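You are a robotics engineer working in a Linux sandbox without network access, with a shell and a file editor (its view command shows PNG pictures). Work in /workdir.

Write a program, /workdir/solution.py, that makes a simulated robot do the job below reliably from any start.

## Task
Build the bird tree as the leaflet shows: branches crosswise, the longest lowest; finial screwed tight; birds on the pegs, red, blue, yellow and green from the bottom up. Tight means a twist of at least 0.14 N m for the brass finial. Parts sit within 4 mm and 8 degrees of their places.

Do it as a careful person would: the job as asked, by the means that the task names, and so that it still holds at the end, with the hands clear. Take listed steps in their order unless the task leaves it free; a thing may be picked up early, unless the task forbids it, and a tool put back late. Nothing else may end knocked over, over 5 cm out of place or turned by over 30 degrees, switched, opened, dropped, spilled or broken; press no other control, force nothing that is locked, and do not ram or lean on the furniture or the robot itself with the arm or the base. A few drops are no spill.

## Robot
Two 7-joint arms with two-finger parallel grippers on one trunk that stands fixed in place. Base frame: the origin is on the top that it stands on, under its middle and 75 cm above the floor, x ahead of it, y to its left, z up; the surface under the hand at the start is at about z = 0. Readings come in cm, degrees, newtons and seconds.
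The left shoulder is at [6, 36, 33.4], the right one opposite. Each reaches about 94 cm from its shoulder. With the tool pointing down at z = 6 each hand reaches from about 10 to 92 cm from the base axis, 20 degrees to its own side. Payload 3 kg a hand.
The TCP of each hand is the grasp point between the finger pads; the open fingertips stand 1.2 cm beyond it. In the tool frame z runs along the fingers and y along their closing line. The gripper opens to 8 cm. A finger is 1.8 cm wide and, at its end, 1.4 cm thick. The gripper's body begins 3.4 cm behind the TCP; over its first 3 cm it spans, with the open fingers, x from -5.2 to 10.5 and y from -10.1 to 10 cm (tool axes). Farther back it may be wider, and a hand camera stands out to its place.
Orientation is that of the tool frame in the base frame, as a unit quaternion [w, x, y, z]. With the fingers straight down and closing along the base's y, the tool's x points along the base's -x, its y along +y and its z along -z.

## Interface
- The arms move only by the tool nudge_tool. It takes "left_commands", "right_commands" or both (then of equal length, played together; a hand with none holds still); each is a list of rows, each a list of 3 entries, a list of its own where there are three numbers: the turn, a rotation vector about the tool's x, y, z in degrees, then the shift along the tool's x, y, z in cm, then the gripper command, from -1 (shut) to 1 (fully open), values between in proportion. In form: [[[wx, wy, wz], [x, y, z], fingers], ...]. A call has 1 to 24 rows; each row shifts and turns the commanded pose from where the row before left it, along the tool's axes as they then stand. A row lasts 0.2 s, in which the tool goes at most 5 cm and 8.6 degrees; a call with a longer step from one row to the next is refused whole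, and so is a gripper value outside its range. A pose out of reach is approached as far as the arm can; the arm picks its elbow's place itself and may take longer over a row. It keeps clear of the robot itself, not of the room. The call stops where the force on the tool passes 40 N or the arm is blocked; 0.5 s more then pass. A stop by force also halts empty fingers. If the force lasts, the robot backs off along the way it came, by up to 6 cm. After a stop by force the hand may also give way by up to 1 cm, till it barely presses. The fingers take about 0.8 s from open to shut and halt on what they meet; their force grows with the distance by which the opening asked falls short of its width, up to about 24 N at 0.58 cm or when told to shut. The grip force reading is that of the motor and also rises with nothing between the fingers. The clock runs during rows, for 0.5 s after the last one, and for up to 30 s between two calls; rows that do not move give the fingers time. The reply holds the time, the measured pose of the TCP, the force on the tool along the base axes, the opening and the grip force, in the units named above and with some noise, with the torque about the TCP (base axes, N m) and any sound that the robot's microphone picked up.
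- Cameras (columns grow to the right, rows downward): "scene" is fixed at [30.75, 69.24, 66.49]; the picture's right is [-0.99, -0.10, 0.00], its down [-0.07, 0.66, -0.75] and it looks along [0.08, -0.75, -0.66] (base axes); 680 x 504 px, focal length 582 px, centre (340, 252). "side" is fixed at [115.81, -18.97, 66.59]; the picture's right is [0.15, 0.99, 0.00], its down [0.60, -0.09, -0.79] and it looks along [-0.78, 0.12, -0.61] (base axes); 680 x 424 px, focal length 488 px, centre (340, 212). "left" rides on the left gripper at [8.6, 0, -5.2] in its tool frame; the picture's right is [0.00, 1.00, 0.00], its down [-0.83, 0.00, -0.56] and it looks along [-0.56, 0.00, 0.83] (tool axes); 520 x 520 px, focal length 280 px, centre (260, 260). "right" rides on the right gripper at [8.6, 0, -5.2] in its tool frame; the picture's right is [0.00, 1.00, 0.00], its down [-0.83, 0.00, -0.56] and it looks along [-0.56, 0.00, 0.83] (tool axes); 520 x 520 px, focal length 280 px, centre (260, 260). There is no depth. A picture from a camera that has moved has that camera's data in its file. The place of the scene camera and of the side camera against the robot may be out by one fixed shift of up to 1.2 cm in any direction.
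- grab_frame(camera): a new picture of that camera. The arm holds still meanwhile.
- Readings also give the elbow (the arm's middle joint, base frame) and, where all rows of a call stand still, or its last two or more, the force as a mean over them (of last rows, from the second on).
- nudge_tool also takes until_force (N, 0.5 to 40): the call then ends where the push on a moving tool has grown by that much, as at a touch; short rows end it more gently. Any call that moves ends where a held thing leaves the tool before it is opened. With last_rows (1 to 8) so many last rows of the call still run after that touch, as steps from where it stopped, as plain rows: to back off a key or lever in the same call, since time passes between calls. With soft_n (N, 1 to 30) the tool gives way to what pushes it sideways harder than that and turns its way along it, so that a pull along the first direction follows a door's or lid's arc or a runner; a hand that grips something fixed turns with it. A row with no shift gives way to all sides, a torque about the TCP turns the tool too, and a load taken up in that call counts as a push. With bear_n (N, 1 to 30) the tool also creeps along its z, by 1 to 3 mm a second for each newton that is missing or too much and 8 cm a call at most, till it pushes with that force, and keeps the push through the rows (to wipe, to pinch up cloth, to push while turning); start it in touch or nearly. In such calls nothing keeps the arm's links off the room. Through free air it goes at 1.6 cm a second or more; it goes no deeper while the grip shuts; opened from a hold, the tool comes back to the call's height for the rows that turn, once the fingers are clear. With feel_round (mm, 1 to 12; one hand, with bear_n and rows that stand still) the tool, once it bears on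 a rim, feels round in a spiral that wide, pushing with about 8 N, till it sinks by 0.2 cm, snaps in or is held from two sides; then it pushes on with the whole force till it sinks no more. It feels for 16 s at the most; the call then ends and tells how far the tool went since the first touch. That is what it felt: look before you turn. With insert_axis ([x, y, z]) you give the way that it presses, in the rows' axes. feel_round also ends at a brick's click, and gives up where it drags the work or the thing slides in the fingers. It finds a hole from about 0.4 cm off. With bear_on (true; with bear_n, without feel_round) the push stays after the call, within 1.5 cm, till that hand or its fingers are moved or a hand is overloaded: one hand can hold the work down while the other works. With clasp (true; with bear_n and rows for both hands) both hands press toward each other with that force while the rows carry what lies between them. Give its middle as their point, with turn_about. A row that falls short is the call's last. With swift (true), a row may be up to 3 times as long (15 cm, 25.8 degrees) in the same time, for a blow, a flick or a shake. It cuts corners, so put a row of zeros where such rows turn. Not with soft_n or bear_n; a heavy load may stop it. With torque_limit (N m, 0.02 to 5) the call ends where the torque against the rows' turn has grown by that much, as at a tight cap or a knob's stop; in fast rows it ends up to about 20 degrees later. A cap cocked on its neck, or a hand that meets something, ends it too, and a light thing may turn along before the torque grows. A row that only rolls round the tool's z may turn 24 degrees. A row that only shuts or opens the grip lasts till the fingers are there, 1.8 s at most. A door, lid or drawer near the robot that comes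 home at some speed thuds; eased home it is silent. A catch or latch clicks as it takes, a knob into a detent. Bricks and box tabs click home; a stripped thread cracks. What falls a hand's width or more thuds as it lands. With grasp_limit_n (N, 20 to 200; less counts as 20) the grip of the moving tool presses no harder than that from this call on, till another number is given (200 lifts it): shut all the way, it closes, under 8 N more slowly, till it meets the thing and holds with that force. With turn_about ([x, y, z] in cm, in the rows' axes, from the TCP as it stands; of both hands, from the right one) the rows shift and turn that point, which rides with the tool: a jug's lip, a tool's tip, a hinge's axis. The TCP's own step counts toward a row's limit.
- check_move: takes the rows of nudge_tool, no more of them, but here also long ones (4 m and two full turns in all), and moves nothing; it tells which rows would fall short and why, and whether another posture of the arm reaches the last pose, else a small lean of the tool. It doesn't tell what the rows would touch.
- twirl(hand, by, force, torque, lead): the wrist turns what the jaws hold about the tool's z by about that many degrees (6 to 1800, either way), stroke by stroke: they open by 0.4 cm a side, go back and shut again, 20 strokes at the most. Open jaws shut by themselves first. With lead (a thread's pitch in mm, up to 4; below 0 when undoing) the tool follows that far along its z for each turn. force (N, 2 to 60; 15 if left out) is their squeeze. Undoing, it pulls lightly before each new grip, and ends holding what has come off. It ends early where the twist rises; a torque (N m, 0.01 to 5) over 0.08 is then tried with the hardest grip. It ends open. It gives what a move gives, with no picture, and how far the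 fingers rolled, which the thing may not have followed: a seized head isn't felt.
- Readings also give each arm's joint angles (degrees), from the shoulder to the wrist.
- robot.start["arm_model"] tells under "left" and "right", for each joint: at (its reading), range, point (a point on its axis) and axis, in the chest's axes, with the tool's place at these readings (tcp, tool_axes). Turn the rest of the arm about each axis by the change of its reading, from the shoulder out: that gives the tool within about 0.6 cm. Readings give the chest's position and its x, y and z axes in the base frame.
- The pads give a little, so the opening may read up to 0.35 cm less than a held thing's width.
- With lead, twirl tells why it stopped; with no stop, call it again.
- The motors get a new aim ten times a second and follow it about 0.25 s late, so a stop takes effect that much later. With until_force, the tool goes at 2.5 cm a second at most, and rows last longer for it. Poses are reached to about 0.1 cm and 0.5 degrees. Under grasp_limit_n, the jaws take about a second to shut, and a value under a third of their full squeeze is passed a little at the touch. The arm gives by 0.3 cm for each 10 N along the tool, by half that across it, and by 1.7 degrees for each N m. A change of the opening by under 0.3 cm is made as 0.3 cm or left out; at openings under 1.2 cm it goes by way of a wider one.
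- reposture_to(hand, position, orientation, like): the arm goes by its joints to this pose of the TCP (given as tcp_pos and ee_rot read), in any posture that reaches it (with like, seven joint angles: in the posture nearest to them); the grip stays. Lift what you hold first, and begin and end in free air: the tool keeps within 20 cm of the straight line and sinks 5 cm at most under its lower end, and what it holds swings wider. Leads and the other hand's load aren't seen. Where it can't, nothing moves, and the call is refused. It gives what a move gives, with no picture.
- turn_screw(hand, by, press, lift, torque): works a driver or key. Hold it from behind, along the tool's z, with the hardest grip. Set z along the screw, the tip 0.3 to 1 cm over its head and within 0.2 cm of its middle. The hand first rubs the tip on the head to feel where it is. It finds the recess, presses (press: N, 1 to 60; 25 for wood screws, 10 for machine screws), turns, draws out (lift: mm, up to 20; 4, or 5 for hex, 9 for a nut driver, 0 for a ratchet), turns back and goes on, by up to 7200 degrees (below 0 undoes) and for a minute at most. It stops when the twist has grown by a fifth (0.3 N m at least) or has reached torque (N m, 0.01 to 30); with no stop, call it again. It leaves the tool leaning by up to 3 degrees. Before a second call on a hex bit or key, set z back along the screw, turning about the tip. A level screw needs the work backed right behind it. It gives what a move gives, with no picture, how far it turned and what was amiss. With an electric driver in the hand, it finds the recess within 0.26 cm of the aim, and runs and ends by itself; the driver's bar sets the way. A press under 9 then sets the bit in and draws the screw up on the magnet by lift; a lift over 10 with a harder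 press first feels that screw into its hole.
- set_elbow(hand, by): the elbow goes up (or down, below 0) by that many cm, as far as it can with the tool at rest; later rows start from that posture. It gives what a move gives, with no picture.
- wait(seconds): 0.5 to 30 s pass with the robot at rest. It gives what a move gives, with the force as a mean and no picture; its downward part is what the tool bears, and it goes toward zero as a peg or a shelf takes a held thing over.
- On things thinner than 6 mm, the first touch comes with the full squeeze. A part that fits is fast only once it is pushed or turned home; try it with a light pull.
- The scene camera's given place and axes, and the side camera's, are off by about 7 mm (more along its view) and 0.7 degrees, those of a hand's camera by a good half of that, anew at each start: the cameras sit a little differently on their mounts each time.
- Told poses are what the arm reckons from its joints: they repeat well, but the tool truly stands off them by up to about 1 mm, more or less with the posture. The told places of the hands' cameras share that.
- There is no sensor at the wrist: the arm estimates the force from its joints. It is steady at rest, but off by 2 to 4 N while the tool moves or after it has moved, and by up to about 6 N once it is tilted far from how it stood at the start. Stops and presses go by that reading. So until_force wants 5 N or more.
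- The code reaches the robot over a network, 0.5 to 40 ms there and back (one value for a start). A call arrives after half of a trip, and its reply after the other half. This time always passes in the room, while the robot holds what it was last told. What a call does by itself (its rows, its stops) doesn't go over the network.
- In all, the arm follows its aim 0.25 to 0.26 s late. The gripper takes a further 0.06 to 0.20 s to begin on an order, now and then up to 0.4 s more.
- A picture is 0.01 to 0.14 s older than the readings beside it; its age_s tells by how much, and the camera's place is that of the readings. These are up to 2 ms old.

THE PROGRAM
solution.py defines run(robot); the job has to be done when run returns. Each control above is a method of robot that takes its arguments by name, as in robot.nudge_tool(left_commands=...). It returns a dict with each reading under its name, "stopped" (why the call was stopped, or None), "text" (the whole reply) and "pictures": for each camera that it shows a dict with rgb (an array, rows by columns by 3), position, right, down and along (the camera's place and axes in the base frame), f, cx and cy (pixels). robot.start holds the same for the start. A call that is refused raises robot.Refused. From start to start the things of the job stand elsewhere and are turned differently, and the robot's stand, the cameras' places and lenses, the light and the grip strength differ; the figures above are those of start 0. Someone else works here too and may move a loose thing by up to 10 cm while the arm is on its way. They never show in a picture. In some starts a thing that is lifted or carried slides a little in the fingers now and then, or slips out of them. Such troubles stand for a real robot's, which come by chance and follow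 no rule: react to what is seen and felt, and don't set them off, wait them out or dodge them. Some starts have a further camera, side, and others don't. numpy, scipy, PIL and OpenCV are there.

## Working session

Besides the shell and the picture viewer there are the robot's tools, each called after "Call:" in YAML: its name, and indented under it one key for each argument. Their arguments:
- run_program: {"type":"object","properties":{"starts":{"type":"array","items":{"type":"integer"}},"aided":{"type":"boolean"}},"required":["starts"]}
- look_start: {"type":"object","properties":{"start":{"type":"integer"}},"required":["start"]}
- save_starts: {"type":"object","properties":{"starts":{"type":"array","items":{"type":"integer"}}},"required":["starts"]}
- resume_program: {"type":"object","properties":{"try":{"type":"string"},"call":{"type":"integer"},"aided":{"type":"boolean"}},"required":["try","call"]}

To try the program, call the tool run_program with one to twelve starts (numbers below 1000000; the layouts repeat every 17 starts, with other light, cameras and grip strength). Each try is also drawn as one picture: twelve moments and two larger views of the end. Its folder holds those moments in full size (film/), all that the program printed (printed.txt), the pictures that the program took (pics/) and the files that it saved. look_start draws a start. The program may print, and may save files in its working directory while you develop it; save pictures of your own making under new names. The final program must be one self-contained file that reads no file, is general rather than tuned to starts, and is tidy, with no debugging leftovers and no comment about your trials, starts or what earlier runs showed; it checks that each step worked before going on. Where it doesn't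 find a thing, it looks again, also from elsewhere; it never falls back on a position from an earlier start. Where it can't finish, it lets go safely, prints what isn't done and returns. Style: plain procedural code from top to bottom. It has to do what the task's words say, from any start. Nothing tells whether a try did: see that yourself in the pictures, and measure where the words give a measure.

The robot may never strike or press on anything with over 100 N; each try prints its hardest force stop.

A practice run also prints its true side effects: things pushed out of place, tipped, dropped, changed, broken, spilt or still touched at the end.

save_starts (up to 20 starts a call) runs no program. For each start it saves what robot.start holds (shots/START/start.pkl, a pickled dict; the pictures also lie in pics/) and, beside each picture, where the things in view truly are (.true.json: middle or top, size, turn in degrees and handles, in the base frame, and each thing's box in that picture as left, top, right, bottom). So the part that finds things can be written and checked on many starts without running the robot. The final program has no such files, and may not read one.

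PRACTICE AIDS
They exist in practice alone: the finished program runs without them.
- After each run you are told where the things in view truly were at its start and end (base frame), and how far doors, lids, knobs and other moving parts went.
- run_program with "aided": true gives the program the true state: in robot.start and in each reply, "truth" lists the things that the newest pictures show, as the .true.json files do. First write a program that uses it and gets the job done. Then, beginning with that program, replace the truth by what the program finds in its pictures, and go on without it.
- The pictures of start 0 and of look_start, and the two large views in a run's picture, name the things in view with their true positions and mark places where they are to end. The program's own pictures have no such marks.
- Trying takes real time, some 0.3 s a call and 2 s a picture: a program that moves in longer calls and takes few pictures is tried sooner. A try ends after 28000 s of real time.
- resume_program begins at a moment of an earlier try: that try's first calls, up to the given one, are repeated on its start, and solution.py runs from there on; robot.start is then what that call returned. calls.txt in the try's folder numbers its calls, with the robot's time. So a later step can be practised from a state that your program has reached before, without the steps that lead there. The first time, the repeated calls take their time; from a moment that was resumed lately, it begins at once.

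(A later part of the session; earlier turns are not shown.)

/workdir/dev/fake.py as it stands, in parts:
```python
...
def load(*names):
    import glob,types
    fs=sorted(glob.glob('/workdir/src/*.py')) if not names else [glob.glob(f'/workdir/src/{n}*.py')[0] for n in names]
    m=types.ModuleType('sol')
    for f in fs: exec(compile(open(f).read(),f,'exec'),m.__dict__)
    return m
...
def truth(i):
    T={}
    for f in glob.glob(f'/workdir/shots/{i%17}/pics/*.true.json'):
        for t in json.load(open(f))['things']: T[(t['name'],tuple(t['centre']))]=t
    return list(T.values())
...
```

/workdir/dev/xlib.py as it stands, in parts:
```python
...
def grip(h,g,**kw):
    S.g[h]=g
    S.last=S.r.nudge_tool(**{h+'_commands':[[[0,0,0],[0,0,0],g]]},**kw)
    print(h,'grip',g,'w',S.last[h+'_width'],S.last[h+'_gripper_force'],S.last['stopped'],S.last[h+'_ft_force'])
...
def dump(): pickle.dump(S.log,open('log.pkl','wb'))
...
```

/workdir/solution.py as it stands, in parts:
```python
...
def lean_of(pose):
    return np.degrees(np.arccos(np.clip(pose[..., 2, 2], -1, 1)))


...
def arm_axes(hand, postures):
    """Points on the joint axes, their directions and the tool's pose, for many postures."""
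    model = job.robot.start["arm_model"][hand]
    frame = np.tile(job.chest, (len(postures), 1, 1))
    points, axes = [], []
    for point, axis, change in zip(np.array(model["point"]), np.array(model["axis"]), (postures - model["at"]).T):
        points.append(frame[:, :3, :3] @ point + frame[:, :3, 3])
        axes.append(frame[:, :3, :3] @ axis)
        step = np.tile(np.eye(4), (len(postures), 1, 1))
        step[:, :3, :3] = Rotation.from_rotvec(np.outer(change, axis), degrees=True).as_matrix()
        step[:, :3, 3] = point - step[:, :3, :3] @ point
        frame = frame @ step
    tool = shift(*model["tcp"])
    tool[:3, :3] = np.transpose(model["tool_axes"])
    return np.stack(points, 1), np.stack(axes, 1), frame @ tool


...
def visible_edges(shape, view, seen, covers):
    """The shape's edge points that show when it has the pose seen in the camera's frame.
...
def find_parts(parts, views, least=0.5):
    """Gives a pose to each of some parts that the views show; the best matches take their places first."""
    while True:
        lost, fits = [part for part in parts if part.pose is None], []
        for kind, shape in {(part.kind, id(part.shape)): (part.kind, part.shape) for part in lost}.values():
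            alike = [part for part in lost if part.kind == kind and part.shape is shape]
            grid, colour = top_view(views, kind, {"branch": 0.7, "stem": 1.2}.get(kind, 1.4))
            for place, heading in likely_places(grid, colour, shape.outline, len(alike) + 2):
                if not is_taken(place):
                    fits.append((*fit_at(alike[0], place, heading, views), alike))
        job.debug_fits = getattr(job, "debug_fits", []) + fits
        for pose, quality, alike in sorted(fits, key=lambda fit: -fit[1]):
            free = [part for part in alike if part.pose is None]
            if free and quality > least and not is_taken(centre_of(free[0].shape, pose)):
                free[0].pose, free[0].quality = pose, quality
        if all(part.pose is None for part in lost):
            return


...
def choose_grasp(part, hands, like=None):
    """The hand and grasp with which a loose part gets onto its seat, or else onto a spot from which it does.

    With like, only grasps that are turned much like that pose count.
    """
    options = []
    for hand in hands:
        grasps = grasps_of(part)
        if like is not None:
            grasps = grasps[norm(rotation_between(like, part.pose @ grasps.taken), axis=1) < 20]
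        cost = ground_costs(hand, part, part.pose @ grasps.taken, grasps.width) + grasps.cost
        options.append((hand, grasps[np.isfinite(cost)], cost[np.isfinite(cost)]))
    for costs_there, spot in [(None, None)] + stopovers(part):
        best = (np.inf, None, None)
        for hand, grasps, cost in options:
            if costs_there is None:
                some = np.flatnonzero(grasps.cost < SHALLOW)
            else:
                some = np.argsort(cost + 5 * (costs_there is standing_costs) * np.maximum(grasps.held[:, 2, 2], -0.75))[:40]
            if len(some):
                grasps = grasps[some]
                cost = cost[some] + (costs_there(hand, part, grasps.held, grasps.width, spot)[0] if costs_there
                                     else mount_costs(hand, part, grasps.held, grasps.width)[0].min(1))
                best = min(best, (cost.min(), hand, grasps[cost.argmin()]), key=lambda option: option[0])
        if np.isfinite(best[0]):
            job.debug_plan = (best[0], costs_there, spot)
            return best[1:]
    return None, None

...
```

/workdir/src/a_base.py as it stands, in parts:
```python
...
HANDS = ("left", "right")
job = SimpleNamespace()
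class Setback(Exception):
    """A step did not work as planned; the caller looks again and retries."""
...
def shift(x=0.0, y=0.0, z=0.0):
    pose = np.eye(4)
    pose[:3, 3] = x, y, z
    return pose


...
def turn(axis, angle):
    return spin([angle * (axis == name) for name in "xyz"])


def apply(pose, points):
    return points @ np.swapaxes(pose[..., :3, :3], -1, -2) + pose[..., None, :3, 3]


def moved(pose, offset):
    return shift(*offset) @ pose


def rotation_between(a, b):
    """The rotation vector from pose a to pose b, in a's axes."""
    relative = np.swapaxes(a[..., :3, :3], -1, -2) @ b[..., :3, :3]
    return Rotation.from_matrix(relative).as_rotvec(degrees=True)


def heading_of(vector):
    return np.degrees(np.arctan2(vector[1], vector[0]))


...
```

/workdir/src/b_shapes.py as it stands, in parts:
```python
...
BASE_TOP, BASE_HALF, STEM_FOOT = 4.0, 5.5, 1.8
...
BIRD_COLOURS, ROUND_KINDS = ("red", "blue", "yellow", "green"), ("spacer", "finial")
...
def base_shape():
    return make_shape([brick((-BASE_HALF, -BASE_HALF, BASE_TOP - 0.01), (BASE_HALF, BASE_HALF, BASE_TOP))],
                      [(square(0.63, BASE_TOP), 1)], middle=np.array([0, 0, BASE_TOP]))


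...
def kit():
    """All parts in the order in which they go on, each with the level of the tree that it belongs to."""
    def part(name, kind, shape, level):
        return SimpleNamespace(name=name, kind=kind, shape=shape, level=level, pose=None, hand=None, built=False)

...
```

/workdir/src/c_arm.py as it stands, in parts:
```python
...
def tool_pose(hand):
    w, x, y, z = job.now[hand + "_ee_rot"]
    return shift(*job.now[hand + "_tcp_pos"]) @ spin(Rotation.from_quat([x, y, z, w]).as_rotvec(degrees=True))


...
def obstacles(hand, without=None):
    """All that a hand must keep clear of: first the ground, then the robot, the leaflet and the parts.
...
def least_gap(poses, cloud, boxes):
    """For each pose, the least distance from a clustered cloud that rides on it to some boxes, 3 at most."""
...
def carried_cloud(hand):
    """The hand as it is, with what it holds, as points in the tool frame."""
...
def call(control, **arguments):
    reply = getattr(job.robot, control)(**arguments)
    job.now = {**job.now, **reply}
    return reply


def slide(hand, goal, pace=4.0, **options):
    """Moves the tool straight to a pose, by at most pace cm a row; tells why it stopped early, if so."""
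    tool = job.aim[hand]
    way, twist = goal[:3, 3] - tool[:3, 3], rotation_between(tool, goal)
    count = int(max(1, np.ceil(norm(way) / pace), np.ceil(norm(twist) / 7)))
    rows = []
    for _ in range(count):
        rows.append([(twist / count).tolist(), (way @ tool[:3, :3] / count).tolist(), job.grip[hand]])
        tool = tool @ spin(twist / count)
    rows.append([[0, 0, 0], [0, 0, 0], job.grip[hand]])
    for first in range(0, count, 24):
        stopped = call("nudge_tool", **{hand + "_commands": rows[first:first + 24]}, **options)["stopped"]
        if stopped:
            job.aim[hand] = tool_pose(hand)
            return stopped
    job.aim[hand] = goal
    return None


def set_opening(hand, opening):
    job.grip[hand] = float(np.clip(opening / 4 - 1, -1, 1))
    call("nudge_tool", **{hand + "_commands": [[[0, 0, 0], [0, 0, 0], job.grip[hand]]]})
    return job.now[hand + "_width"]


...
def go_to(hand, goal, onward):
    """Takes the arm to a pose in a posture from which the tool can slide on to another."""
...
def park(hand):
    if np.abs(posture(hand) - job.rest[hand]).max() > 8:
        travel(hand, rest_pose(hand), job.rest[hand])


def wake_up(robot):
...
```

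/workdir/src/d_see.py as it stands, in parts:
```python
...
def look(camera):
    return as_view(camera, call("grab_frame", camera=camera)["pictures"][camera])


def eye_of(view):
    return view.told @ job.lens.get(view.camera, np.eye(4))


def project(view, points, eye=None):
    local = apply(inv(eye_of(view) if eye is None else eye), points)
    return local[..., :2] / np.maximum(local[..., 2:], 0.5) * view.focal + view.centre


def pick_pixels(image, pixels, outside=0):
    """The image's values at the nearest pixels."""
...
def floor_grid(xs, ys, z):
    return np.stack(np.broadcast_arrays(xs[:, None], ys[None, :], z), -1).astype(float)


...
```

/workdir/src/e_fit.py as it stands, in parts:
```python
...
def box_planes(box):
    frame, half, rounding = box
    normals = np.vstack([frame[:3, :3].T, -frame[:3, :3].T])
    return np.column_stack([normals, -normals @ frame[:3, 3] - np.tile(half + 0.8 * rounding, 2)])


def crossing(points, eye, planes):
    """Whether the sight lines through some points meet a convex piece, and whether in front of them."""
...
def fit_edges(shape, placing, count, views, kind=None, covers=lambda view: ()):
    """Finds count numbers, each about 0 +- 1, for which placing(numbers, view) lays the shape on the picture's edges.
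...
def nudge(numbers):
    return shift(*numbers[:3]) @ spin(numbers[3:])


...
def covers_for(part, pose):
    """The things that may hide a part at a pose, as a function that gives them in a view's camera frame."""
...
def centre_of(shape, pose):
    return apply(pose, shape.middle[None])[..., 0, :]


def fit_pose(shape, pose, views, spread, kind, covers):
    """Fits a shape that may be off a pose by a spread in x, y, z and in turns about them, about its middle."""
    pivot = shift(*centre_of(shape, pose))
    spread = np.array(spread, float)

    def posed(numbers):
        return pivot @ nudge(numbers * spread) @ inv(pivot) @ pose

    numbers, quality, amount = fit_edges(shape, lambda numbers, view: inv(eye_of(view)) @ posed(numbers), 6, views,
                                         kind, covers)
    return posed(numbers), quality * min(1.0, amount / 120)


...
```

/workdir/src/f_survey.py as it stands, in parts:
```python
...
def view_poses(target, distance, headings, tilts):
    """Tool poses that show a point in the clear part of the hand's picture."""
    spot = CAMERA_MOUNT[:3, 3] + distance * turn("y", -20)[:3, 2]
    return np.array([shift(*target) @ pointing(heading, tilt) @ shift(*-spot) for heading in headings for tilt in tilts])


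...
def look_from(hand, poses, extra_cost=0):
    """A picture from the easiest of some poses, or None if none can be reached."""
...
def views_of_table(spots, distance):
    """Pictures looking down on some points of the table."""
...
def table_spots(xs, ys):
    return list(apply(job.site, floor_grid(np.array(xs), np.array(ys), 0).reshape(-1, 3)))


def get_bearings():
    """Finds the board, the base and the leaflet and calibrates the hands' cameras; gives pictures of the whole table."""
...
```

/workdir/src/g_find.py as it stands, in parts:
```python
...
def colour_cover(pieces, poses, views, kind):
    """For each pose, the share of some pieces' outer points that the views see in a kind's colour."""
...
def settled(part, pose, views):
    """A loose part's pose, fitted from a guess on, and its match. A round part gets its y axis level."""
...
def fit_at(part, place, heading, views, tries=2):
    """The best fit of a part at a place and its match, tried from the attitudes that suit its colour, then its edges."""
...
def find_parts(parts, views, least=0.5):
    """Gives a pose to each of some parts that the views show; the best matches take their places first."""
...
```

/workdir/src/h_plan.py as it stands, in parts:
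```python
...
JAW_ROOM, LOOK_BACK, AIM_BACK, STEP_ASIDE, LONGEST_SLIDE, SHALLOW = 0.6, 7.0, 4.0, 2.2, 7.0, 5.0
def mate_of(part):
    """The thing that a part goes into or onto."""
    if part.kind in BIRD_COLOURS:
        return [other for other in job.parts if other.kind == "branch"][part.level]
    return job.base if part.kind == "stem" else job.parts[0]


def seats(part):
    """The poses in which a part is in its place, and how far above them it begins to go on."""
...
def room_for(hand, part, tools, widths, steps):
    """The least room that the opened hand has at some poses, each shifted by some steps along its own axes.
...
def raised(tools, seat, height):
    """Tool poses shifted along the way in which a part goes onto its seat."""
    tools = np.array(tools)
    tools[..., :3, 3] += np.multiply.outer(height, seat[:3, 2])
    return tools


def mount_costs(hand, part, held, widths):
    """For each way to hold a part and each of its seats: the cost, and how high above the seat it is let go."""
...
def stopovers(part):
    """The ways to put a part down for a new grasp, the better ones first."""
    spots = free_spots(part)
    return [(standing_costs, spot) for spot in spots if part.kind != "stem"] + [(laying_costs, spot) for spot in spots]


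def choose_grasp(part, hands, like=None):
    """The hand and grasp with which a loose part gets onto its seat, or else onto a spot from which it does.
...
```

```bash
cd /workdir; cat > src/i_act.py <<'E'
# ---------------------------------------------------------------- keeping track of the parts

GOOD_MATCH, FAIR_MATCH = 0.68, 0.55


def shows(part, pose, view):
    """Whether a picture has a clear sight of a part's middle."""
    middle = centre_of(part.shape, pose)[None]
    seen = apply(inv(eye_of(view)), middle)
    hidden = any(crossing(seen, np.zeros(3), box_planes(box))[1][0] for box in covers_for(part, pose)(view))
    return not hidden and pick_pixels(view.free, project(view, middle))[0]


def lose(part, place):
    part.hand, part.pose, part.built, part.last_place = None, None, False, place


def refit(part, views):
    """Fits a loose part anew to close pictures; it counts as lost if it is not there any more."""
    place, heading = centre_of(part.shape, part.pose), heading_of(part.pose[:, 2 if part.kind == "stem" else 0])
    fit = settled(part, part.pose, views)
    if fit[1] < GOOD_MATCH:
        fit = max(fit, fit_at(part, place, heading, views), key=lambda fit: fit[1])
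    part.pose = fit[0]
    if fit[1] < FAIR_MATCH:
        lose(part, place)


def update_surroundings(target, views):
    """Fits a part anew, and with it those near by that have been moved."""
    middle = centre_of(target.shape, target.pose)
    refit(target, views)
    for part in job.parts:
        if part is not target and part.pose is not None and not part.built and norm(centre_of(part.shape, part.pose) - middle) < 16:
            clear = [view for view in views if shows(part, part.pose, view)]
            if len(clear) == len(views) and colour_cover(part.shape.pieces[:1], part.pose[None], views, part.kind)[0] < 0.25:
                refit(part, views)
    find_parts(job.parts, views, GOOD_MATCH)


def search(part):
    """Looks for a lost part: first where it was last, then all over the table, then from in between."""
    around = floor_grid(np.array([-6.0, 6]), np.array([-6.0, 6]), 0).reshape(-1, 3) + part.last_place * (1, 1, 0)
    views = []
    for spots in (list(around), table_spots((-9, 11), (-36, -18, 0, 18, 36)),
                  table_spots((-20, 1, 18), (-48, -27, -9, 9, 27, 48))):
        views += views_of_table(spots, 28)
        find_parts(job.parts, views, FAIR_MATCH)
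        if part.pose is not None:
            return
    raise Setback("it was not found")


def check_hold(part):
    if job.now[part.hand + "_width"] < 0.6 * part.width:
        lose(part, tool_pose(part.hand)[:3, 3])
        raise Setback("it slipped out of the fingers")


def fit_in_hand(part, views):
    """Fits a held part to its hand's pictures; it stays near where it was unless it has plainly slid."""
    check_hold(part)
    covers, fits = covers_for(part, views[0].tool @ part.in_hand), []
    pivot = shift(*apply(part.in_hand, part.shape.middle[None])[0] * (part.shape.outline[0] == 0))
    for spread in np.array([(0.07, 0.05, 0.07, 1.2, 1.5, 2), (0.4, 0.08, 0.4, 3, 8, 5)]):
        def posed(numbers):
            return pivot @ nudge(numbers[:6] * spread) @ inv(pivot) @ part.in_hand

        def placing(numbers, view):
            return inv(eye_of(view)) @ view.tool @ posed(numbers) @ swell(part.shape, numbers[6])

        numbers, quality, _ = fit_edges(part.shape, placing, 7, views, part.kind, covers)
        fits.append((quality - 0.05 * len(fits), posed(numbers)))
    quality, part.in_hand = max(fits, key=lambda fit: fit[0])
    return quality


def fit_mate(part, views):
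    """Fits the thing that a part is to go on to the pictures of the hand that brings it."""
    mate = mate_of(part)
    spread = {None: (0.1, 0.1, 0.05, 0, 0, 0.3), "stem": (0.15, 0.15, 0.04, 0.8, 0.8, 2), "branch": (0.2, 0.2, 0.15, 2, 2, 2)}
    pose, quality = fit_pose(mate.shape, mate.pose, views, spread[mate.kind], mate.kind, covers_for(mate, mate.pose))
    if quality > 0.4:
        mate.pose = pose
    return quality


# ---------------------------------------------------------------- taking hold and letting go

def move(hand, goal, pace=4.0):
    stopped = slide(hand, goal, pace)
    if stopped:
        raise Setback(stopped)


def feel_to(hand, goal, pace, force):
    """Moves toward a pose till something is touched; tells how far short of it that was."""
    stopped = slide(hand, goal, pace, until_force=force)
    if stopped and "left the tool" in stopped:
        raise Setback(stopped)
    return norm(goal[:3, 3] - tool_pose(hand)[:3, 3]) if stopped else 0.0


def withdraw(hand, distance):
    """Takes the hand away from what it is close to, upward or backward, whichever leaves more room."""
    job.moving, tool = hand, job.aim[hand]
    ways = [up * np.array([0, 0, 1]) - (1 - up) * tool[:3, 2] for up in (1, 0.5, 0)]
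    paths = [np.array([moved(tool, way / norm(way) * step) for step in np.linspace(0, distance, 7)[1:]]) for way in ways]
    cloud, boxes = carried_cloud(hand), obstacles(hand)
    move(hand, max(paths, key=lambda path: -np.exp(-4 * least_gap(path, cloud, boxes)).sum())[-1], 1.5)


def views_beside(hand, stand, onward):
    """Pictures from either side of a pose, reached in a posture that lets the tool go on to another."""
    go_to(hand, stand @ shift(y=-STEP_ASIDE), onward)
    first = look(hand)
    move(hand, stand @ shift(y=STEP_ASIDE))
    return [first, look(hand)]


def widest_opening(hand, part, tool, width):
    """How far the jaws can open round a part without touching anything else."""
    more = np.array([0, 0.3, 0.6, 0.9, 1.2])
    room = room_for(hand, part, np.array([tool] * len(more)), width + more, [(0, 0, 0), (0, 0, -2), (0, 0, -4)])
    return width + JAW_ROOM + more[room > 0.7 * min(room[0], 0.4)].max(initial=0)


def pick_up(part):
    """Chooses a grasp, looks at the part from just behind it, takes it and lifts it."""
    hand, grasp = choose_grasp(part, HANDS)
    if hand is None:
        lose(part, centre_of(part.shape, part.pose))
        raise Setback("there is no room to take it")
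    tool = part.pose @ grasp.taken
    set_opening(hand, widest_opening(hand, part, tool, grasp.width))
    update_surroundings(part, views_beside(hand, tool @ shift(z=-LOOK_BACK), tool))
    if part.pose is None:
        raise Setback("it is not where it was")
    _, grasp = choose_grasp(part, [hand], like=tool)
    if grasp is None or norm((part.pose @ grasp.taken - tool)[:3, 3]) > 2.5:
        raise Setback("it lies otherwise than it did")
    tool = part.pose @ grasp.taken
    opening = widest_opening(hand, part, tool, grasp.width)
    if abs(opening - job.now[hand + "_width"]) > 0.25:
        set_opening(hand, opening)
    move(hand, tool @ shift(z=1 - LOOK_BACK))
    if feel_to(hand, tool, 0.5, 7) > 0.35:
        raise Setback("the hand met something on its way")
    reached = tool_pose(hand)
    if abs(set_opening(hand, 0) + 0.12 - grasp.width) > min(0.35, 0.55 * grasp.width):
        set_opening(hand, opening)
        raise Setback("the jaws did not close on it as they should")
    part.hand, part.width, part.in_hand = hand, grasp.width, inv(grasp.held)
    part.in_hand[[0, 2], 3] += (inv(reached) @ tool)[[0, 2], 3]
    withdraw(hand, 3)
    fit_in_hand(part, [look(hand)])


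def let_go(part, back):
    """Opens the jaws and backs off."""
    hand, tool = part.hand, job.aim[part.hand]
    set_opening(hand, widest_opening(hand, part, tool, part.width))
    part.hand, part.pose = None, tool @ part.in_hand
    move(hand, tool @ shift(z=-back), 1.0)


def put_down(part):
    """Puts a held part on a free spot of the board, upright if the grasp allows."""
    hand = part.hand
    for costs_there, spot in stopovers(part):
        cost, tools = costs_there(hand, part, inv(part.in_hand)[None], np.array([part.width]), spot)
        if np.isfinite(cost[0]):
            go_to(hand, tools[0] @ shift(z=-4), tools[0])
            move(hand, tools[0] @ shift(z=-1.5))
            check_hold(part)
            feel_to(hand, tools[0], 0.25, 5)
            let_go(part, LOOK_BACK)
            if costs_there is standing_costs:
                part.pose = shift(*part.pose[:2, 3], spot[2]) @ turn("z", heading_of(part.pose[:, 0]))
            return
    raise Setback("there is no room to put it down")


# ---------------------------------------------------------------- putting a part in its place

TRIAL_OFFSETS = [(0, 0, 0)] + [turn("z", angle)[:3, 0] * radius for radius, step in ((0.14, 60), (0.27, 40))
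                               for angle in range(0, 360, step)]


def choose_seat(part, like=None):
    """The best seat for a held part and the height above it to let go at, or None. With like, one near that seat."""
    poses = seats(part)[0]
    cost, drop = (values[0] for values in mount_costs(part.hand, part, inv(part.in_hand)[None], np.array([part.width])))
    if like is not None:
        cost[(norm(rotation_between(like, poses), axis=1) > 20) | (norm(poses[:, :3, 3] - like[:3, 3], axis=1) > 2)] = np.inf
    return (poses[cost.argmin()], drop[cost.argmin()]) if np.isfinite(cost.min()) else (None, None)


def height_above(part, seat, axis):
    return ((tool_pose(part.hand) @ part.in_hand - seat)[:3, 3]) @ axis[:3, 2]


def thread_on(part, seat, drop):
    """Lowers a held part onto its mate, and tries again close by when it meets a rim."""
    hand, (poses, entry) = part.hand, seats(part)
    axis, tool = poses[0], seat @ inv(part.in_hand)
    engaged = {"stem": entry - 0.6, "spacer": entry - 1.3, "branch": entry - 1.3, "finial": entry + 0.1}.get(part.kind, 0.35)
    for offset in TRIAL_OFFSETS:
        aim = moved(tool, offset)
        move(hand, raised(aim, axis, entry + 0.4), 1.0)
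        feel_to(hand, raised(aim, axis, max(drop, engaged - 0.5, 0.05)), 0.15, 5)
        if height_above(part, seat, axis) < engaged:
            if drop < engaged - 0.5:
                feel_to(hand, raised(aim, axis, drop), 0.4, 8)
            return
        move(hand, raised(aim, axis, entry + 0.4), 1.0)
    raise Setback("it would not go on")


def push_home(part):
    hand = part.hand
    still = [[[0, 0, 0], [0, 0, 0], job.grip[hand]]] * 6
    call("nudge_tool", **{hand + "_commands": still}, bear_n=15, feel_round=1, insert_axis=(-job.aim[hand][2, :3]).tolist())
    job.aim[hand] = tool_pose(hand)


def screw_tight(part):
    """Turns the finial till the twist passes what counts as tight."""
    hand, tight = part.hand, False
    for _ in range(7):
        reply = call("twirl", hand=hand, by=720, force=20, torque=0.2, lead=1.0)
        job.aim[hand], job.grip[hand] = tool_pose(hand), job.now[hand + "_width"] / 4 - 1
        tight = "rose to the torque" in reply["text"]
        if tight or reply["stopped"]:
            break
    return tight


def is_seated(part, seat, views):
    """Whether some pictures show a part on its seat; if so its pose is noted."""
    spread = (0.15, 0.15, 0.25, 2, 2, 0 if part.kind in ROUND_KINDS else 4)
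    pose, quality = fit_pose(part.shape, seat, views, spread, part.kind, covers_for(part, seat))
    off = norm(centre_of(part.shape, pose) - centre_of(part.shape, seat))
    if quality > FAIR_MATCH and off < 0.4 and norm(rotation_between(seat, pose)[:2]) < 8:
        part.pose = pose
        return True
    return False


def confirm(part, seat, hand):
    """Looks at a part's seat from one side after another till it is seen there."""
    part.pose, part.built = seat, True
    poses = view_poses(centre_of(part.shape, seat), 20, range(0, 360, 30), (-60, -45))
    extra, views = np.zeros(len(poses)), []
    for _ in range(5):
        view = look_from(hand, poses, extra)
        if view is None:
            break
        views.append(view)
        extra += np.where(norm(rotation_between(view.tool, poses), axis=1) < 40, np.inf, 0)
        if len(views) > 1 and is_seated(part, seat, views[-2:]):
            return
    lose(part, seat[:3, 3])
    raise Setback("it is not seen in its place")


def mount(part):
    """Puts a held part in its place; false if it is not held in a way that allows that."""
    hand = part.hand
    seat, drop = choose_seat(part)
    if seat is None:
        return False
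    poses, entry = seats(part)
    above = raised(seat @ inv(part.in_hand), poses[0], entry + 0.7)
    views = views_beside(hand, above @ shift(z=-AIM_BACK), above)
    fit_in_hand(part, views)
    fit_mate(part, views)
    seat, drop = choose_seat(part, like=seat)
    if seat is None:
        raise Setback("it has turned in the fingers")
    move(hand, raised(seat @ inv(part.in_hand), poses[0], entry + 0.7) @ shift(z=-AIM_BACK))
    thread_on(part, seat, drop)
    if part.kind == "stem":
        push_home(part)
    if part.kind == "finial":
        screw_tight(part)
    let_go(part, AIM_BACK)
    confirm(part, seat if part.kind in ("branch", *BIRD_COLOURS) else seats(part)[0][0], hand)
    return True


# ---------------------------------------------------------------- the job

def recover(part):
    """After a setback: notes a lost part and takes the hand out of any tight spot."""
    hand = job.moving
    try:
        if part.hand is not None:
            check_hold(part)
    except Setback:
        set_opening(hand, 4)
    if least_gap(job.aim[hand][None], carried_cloud(hand), obstacles(hand))[0] < 1:
        withdraw(hand, 4)


def install(part):
    """Works on a part till it is seen in its place; false if that does not come about."""
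    job.worked_out = {}
    for _ in range(14):
        try:
            if part.hand is None and part.pose is None:
                search(part)
            if part.hand is None:
                pick_up(part)
            if mount(part):
                return True
            put_down(part)
        except Setback as trouble:
            print("%s: %s" % (part.name, trouble))
            recover(part)
    return False


def prepare(robot):
    wake_up(robot)
    views = get_bearings()
    job.parts = kit()
    find_parts(job.parts, views)
    job.unseen = []


def build():
    for part in job.parts:
        if not part.built and not install(part):
            break
    for hand in HANDS:
        park(hand)


def run(robot):
    prepare(robot)
    build()
E
python - <<'E'
import re
p='/workdir/src/e_fit.py';s=open(p).read()
s=s.replace('''def fit_pose(shape, pose, views, spread, kind, covers):''','''def swell(shape, amount):
    """Lets a shape seem a little larger or smaller than it is, so that blur is not taken for distance."""
    scale = 1 + amount * (0.003 if shape.outline[0] else 0.02)
    return shift(*shape.middle) @ np.diag([scale, scale, scale, 1]) @ shift(*-shape.middle)


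def fit_pose(shape, pose, views, spread, kind, covers):''')
s=s.replace('''        return pivot @ nudge(numbers * spread) @ inv(pivot) @ pose

    numbers, quality, amount = fit_edges(shape, lambda numbers, view: inv(eye_of(view)) @ posed(numbers), 6, views,
                                         kind, covers)
''','''        return pivot @ nudge(numbers[:6] * spread) @ inv(pivot) @ pose

    def placing(numbers, view):
        return inv(eye_of(view)) @ posed(numbers) @ swell(shape, numbers[6])

    numbers, quality, amount = fit_edges(shape, placing, 7, views, kind, covers)
''')
open(p,'w').write(s)
p='/workdir/src/b_shapes.py';s=open(p).read()
s=s.replace('''middle=np.array([0, 0, BASE_TOP]))''','''middle=np.array([0, 0, BASE_TOP]), outline=(BASE_HALF, BASE_HALF))''')
s=s.replace('''pose=None, hand=None, built=False)''','''pose=None, hand=None, built=False,
                               last_place=job.site[:3, 3])''')
open(p,'w').write(s)
E
grep -n "kit()" -r dev/*.py | head
```

```text
dev/t.py:7:    t1=time.time();J.parts=m.kit();m.find_parts(J.parts,V)
dev/t3.py:3:    V=surveyed(i,m);J=m.job;J.parts=m.kit();p=J.parts[0]
dev/tq.py:6:    m.wake_up(Fake(i%17));J=m.job;J.site,J.leaflet,poses=pickle.load(open(f'/workdir/dev/survey{i}.pkl','rb'));J.parts=m.kit();J.ground+=m.furniture(J.site)
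```

```bash
cd /workdir; cat > dev/hooks.py <<'E'

# ======== practice hooks
import pickle as _pk, time as _tm, os as _os, traceback as _tb
np.set_printoptions(precision=2, suppress=True, linewidth=200)
_D = SimpleNamespace(n=0, k=0, truth={}, t0=_tm.time(), log=open('log.txt', 'w'), quiet=0)
def _say(*a): print(f"[{_D.n} {job.now['time']:.0f}s]", *a, file=_D.log, flush=True)
class _Proxy:
    def __init__(s, r, start): s._r, s.start, s.Refused = r, start, r.Refused
    def __getattr__(s, name):
        def f(**kw):
            r = getattr(s._r, name)(**kw); _D.n += 1
            if r.get('truth'): _D.truth = r['truth']
            heard = [l for l in r['text'].split('\n') if 'heard' in l or l.startswith(('stopped:', 'fingers rolled'))]
            if r.get('stopped') or heard: _say('   !', name, (r.get('stopped') or '')[:110], heard or '')
            return r
        return f
def _true(part, pose):
    T = _D.truth.get('things', []) if isinstance(_D.truth, dict) else _D.truth
    if not T or pose is None: return ''
    off = {'stem': (0, 0, 10), 'branch': (0, 0, .925), 'finial': (0, 0, 1.5), None: (0, 0, 2.6)}.get(part.kind, (-.39, 0, 1.86) if part.kind in BIRD_COLOURS else (0, 0, 1.6))
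    c = apply(pose, np.array([off]))[0]; t = min(T, key=lambda t: norm(c - t['centre']))
    return f"err{c - t['centre']} l{lean_of(pose):.1f}/{t['tilt']} h{heading_of(pose[:, 0]):.0f}/{t['yaw']}"
def _desc(T):
    T = inv(job.site) @ T
    return f"({T[0,3]:.1f} {T[1,3]:.1f} {T[2,3]:.1f} h{heading_of(np.cross(T[:3,1],[0,0,-1])):.0f} t{np.degrees(np.arctan2(-T[2,0],-T[2,2])):.0f} r{np.degrees(np.arcsin(T[2,1])):.0f})"
def _overlay(shape, seen, v, covers, size=260):
    c = apply(seen, shape.middle[None])[0]; half = min(norm(shape.corners - shape.middle, axis=1).max() * 1.3, 12)
    x = project(v, c[None], np.eye(4))[0]; w = min(half / max(c[2], 1) * v.focal, 260); k = size / 2 / w
    if w == 260: x = v.centre
    A = np.array([[k, 0, size / 2 - k * x[0]], [0, k, size / 2 - k * x[1]]])
    im = cv2.warpAffine(v.rgb, A, (size, size), flags=cv2.INTER_CUBIC); im = (255 * (np.clip(im, 0, 255) / 255) ** .75).astype(np.uint8)
    p, n, wt, o = visible_edges(shape, v, seen, covers)
    for q, oo in zip(project(v, p, inv(seen)) @ A[:, :2].T + A[:, 2], o):
        cv2.circle(im, tuple(int(a) for a in np.rint(q * 8)), 4, (0, 255, 255) if oo else (255, 0, 255), -1, cv2.LINE_AA, 3)
    return im
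def _state(): return {k: v for k, v in vars(job).items() if k not in ('robot', 'debug_fits', 'debug_plan', 'worked_out', 'now')}
def _pic(tag, part, poses, views):
    _os.makedirs('ov', exist_ok=True); _D.k += 1
    ims = [_overlay(part.shape, inv(eye_of(v)) @ P, v, covers_for(part, P)(v)) for P, v in zip(poses, views)]
    cv2.imwrite(f'ov/{_D.n:04d}_{tag}_{part.kind}.jpg', np.hstack(ims)[..., ::-1])
def _keep(tag, part, views, **more):
    "the inputs of a fit, to repeat it offline"
    _os.makedirs('fits', exist_ok=True)
    slim = [{k: (x.astype(np.uint8) if k == 'rgb' else x) for k, x in vars(v).items() if k != 'kinds'} for v in views]
    for s, v in zip(slim, views): s['rgb'] = v.rgb.astype(np.float16)
    parts = [{k: x for k, x in vars(p).items() if k != 'shape'} for p in job.parts]
    _pk.dump(dict(views=slim, parts=parts, index=[p is part for p in job.parts].index(True), site=job.site, lens=job.lens, cast=job.cast, leaflet=job.leaflet,
                  base=job.base.pose, truth=_D.truth, now={k: v for k, v in job.now.items() if k != 'pictures'}, **more), open(f'fits/{_D.n:04d}_{tag}.pkl', 'wb'))
def _wrap(name):
    def deco(g):
        f = globals()[name]; globals()[name] = lambda *a, **k: g(f, *a, **k)
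    return deco
def _checkpoint(tag):
    _os.makedirs('ck', exist_ok=True)
    now = {k: v for k, v in job.now.items() if k != 'pictures'}
    grasps = {id(p.shape): vars(p.shape).pop('grasps', None) for p in job.parts[::-1] if hasattr(p.shape, 'grasps')}
    _pk.dump((_state(), now, {k: v for k, v in job.robot.start.items() if k != 'pictures'}), open(f'ck/{_D.n}.pkl', 'wb'))
    for p in job.parts:
        if grasps.get(id(p.shape)) is not None: p.shape.grasps = grasps[id(p.shape)]
    _say(tag)
@_wrap('install')
def _(f, part):
    _checkpoint(f'=== {part.name} ' + ('lost' if part.pose is None else f'{(inv(job.site) @ part.pose)[:3, 3]} lean {lean_of(part.pose):.0f}') + f' real {_tm.time() - _D.t0:.0f}')
    return f(part)
@_wrap('choose_grasp')
def _(f, part, *a, **k):
    t = _tm.time(); h, g = f(part, *a, **k)
    if h is None: _say('  no grasp')
    else: _say(f'  grasp {h} w{g.width:.1f} g{g.cost:.1f} c{job.debug_plan[0]:.1f} {_desc(part.pose @ g.taken)} {getattr(job.debug_plan[1], "__name__", "")} [{_tm.time() - t:.0f}s]')
    return h, g
_fits = []
@_wrap('settled')
def _(f, *a, **k):
    r = f(*a, **k); _fits.append(r[1]); return r
@_wrap('refit')
def _(f, part, views, *a):
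    P = part.pose; _fits.clear(); _keep('refit', part, views); r = f(part, views, *a)
    _say(f'  refit {part.name} q{_fits[0]:.2f}/{max(_fits):.2f}', 'LOST' if part.pose is None else f'moved {(centre_of(part.shape, part.pose) - centre_of(part.shape, P))} rot {norm(rotation_between(P, part.pose)):.0f}', _true(part, part.pose))
    _pic('refit', part, [P if part.pose is None else part.pose] * len(views), views); return r
@_wrap('fit_in_hand')
def _(f, part, views):
    P = part.in_hand; _keep('hand', part, views); q = f(part, views)
    _say(f'  in hand q{q:.2f} w{job.now[part.hand + "_width"]} d{(centre_of(part.shape, part.in_hand) - centre_of(part.shape, P))} r{rotation_between(inv(part.in_hand), inv(P))}', _true(part, views[-1].tool @ part.in_hand))
    _pic('hand', part, [v.tool @ part.in_hand for v in views], views); return q
@_wrap('fit_mate')
def _(f, part, views):
    m = mate_of(part); P = m.pose; _keep('mate', part, views); q = f(part, views); tip = np.array([[0, 0, 20. * (m.kind == 'stem') + 4 * (m.kind is None)]])
    _say(f'  mate q{q:.2f} d{(apply(m.pose, tip) - apply(P, tip))[0]} r{rotation_between(P, m.pose)}', _true(m, m.pose))
    _pic('mate', m, [m.pose] * len(views), views); return q
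@_wrap('is_seated')
def _(f, part, seat, views, *a):
    _keep('seat', part, views, seat=seat); g = globals(); fp = g['fit_pose']; got = []
    g['fit_pose'] = lambda *a, **k: (got.append(fp(*a, **k)), got[-1])[1]
    r = f(part, seat, views, *a); g['fit_pose'] = fp; P, q = got[-1]
    _say(f'  seated {r} q{q:.2f} d{centre_of(part.shape, P) - centre_of(part.shape, seat)} r{rotation_between(seat, P)}', _true(part, P))
    _pic('seat', part, [P] * len(views), views); return r
@_wrap('feel_to')
def _(f, hand, goal, *a):
    r = f(hand, goal, *a); _say(f'  feel {_desc(goal)} short {r:.2f} off {(tool_pose(hand) - goal)[:3, 3]} F {job.now[hand + "_ft_force"]} w{job.now[hand + "_width"]}'); return r
@_wrap('mount')
def _(f, part):
    _checkpoint('  mount'); return f(part)
@_wrap('choose_seat')
def _(f, part, *a, **k):
    s, d = f(part, *a, **k); _say('  seat', None if s is None else f'{_desc(s @ inv(part.in_hand))} drop {d:.1f}'); return s, d
@_wrap('recover')
def _(f, part, *a):
    import sys; _say('  SETBACK', sys.exc_info()[1]); return f(part, *a)
for _n in ('put_down', 'search', 'push_home', 'screw_tight'):
    @_wrap(_n)
    def _(f, part, *a, _n=_n):
        _say(' ', _n); r = f(part, *a); _say(' ', _n, 'done', r, '' if part.hand is None else tool_pose(part.hand)[:3, 3]); return r
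_run = run
def run(robot):
    try:
        if 'arm_model' in robot.start and robot.start['time'] == 0 or not _RESUME: _run(_Proxy(robot, robot.start))
        else:
            state, now, start = _pk.load(open('/workdir/runs/%s/ck/%d.pkl' % _RESUME, 'rb'))
            vars(job).update(state); job.now = now; job.robot = _Proxy(robot, start); _D.n = _RESUME[1]; job.worked_out = {}
            globals().get('experiment', build)()
    except Exception: _say(_tb.format_exc()); raise
    finally: _say('END real', round(_tm.time() - _D.t0), [p.name for p in job.parts if not p.built])
E
cat > mk.sh <<'E'
#!/bin/bash
# mk.sh [run call [experiment.py]]  builds solution.py with practice hooks
cd /workdir
(for f in src/*.py; do cat $f; echo; done; if [ -n "$1" ]; then echo "_RESUME=('$1',$2)"; else echo "_RESUME=None"; fi; cat dev/hooks.py $3) > solution.py
python -c "import ast;ast.parse(open('solution.py').read())" && python -m pyflakes solution.py 2>/dev/null | grep -v "redefinition of unused '_'" | head
E
chmod +x mk.sh; ./mk.sh; python - <<'E'
import pickle
s=pickle.load(open('/workdir/shots/1/start.pkl','rb'));print([k for k in s])
E
```

```text
['stopped', 'text', 'time', 'left_tcp_pos', 'left_ee_rot', 'left_ft_force', 'left_wrist_torque', 'left_width', 'left_gripper_force', 'left_joint angles', 'left_elbow', 'right_tcp_pos', 'right_ee_rot', 'right_ft_force', 'right_wrist_torque', 'right_width', 'right_gripper_force', 'right_joint angles', 'right_elbow', 'chest position', 'chest axes', 'pictures', 'arm_model']
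```

Call:
run_program:
  starts: [1]
  aided: true

```text
start 1: the program ran to its end; ended at 421 s after 264 calls; force stops 0; side effects: none; picture: runs/013_start1/film.png
truly, at the start (base frame, cm): square tree stem middle [41.7, -44.0, 2.5], turned -103.0 degrees; wooden spacer middle [68.6, 2.6, 1.4], turned -96.0 degrees; perching bird middle [43.0, -0.5, 3.1], turned -18.0 degrees; perching bird middle [49.2, 9.9, 3.1], turned 157.0 degrees; perching bird middle [58.6, 17.4, 3.1], turned 49.0 degrees; wooden spacer middle [58.4, 1.5, 2.8], turned -32.0 degrees; long branch middle [52.3, -41.5, 2.2], turned 90.0 degrees; perching bird middle [65.8, -1.8, 3.1], turned -89.0 degrees; longest branch middle [47.0, -47.0, 2.2], turned 90.0 degrees; wooden spacer middle [69.7, 18.1, 1.4], turned 90.0 degrees; perching bird middle [57.8, 7.7, 3.1], turned -150.0 degrees; perching bird middle [47.6, 24.8, 3.1], turned 45.0 degrees; perching bird middle [35.7, 20.1, 1.9], turned -60.0 degrees; wooden spacer middle [52.7, 19.2, 2.8], turned 35.0 degrees; shortest branch middle [63.6, -34.7, 2.2], turned 90.0 degrees; perching bird middle [69.3, -7.6, 1.9], turned -180.0 degrees
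truly, at the end (base frame, cm): square tree stem middle [52.5, -17.0, 11.8], turned -90.0 degrees; wooden spacer middle [68.6, 2.6, 1.4], turned -96.0 degrees; perching bird middle [43.0, -0.5, 3.1], turned -18.0 degrees; perching bird middle [49.2, 9.9, 3.1], turned 157.0 degrees; perching bird middle [58.6, 17.4, 3.1], turned 49.0 degrees; wooden spacer middle [52.4, -16.9, 9.8], turned -93.0 degrees; long branch middle [52.4, -17.1, 12.3], turned -180.0 degrees; perching bird middle [65.8, -1.8, 3.1], turned -89.0 degrees; longest branch middle [52.5, -17.0, 8.1], turned -89.0 degrees; wooden spacer middle [69.7, 18.1, 1.4], turned 90.0 degrees; perching bird middle [57.8, 7.7, 3.1], turned -150.0 degrees; perching bird middle [47.6, 24.8, 3.1], turned 45.0 degrees; perching bird middle [35.7, 20.1, 1.9], turned -60.0 degrees; wooden spacer middle [52.5, -17.0, 5.6], turned 62.0 degrees; shortest branch middle [63.6, -34.7, 2.2], turned 90.0 degrees; perching bird middle [69.3, -7.6, 1.9], turned -180.0 degrees
stem: stopped (right hand): the held thing left the tool; the commanded pose is now the measured one
23 cm branch: stopped (right hand): the held thing left the tool; the commanded pose is now the measured one
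spacer 3: out of the right arm's reach
spacer 3: out of the right arm's reach
spacer 3: out of the right arm's reach
spacer 3: out of the right arm's reach
spacer 3: out of the right arm's reach
spacer 3: out of the right arm's reach
spacer 3: out of the right arm's reach
spacer 3: out of the right arm's reach
spacer 3: out of the right arm's reach
spacer 3: out of the right arm's reach
spacer 3: out of the right arm's reach
spacer 3: out of the right arm's reach
spacer 3: out of the right arm's reach
spacer 3: out of the right arm's reach
```

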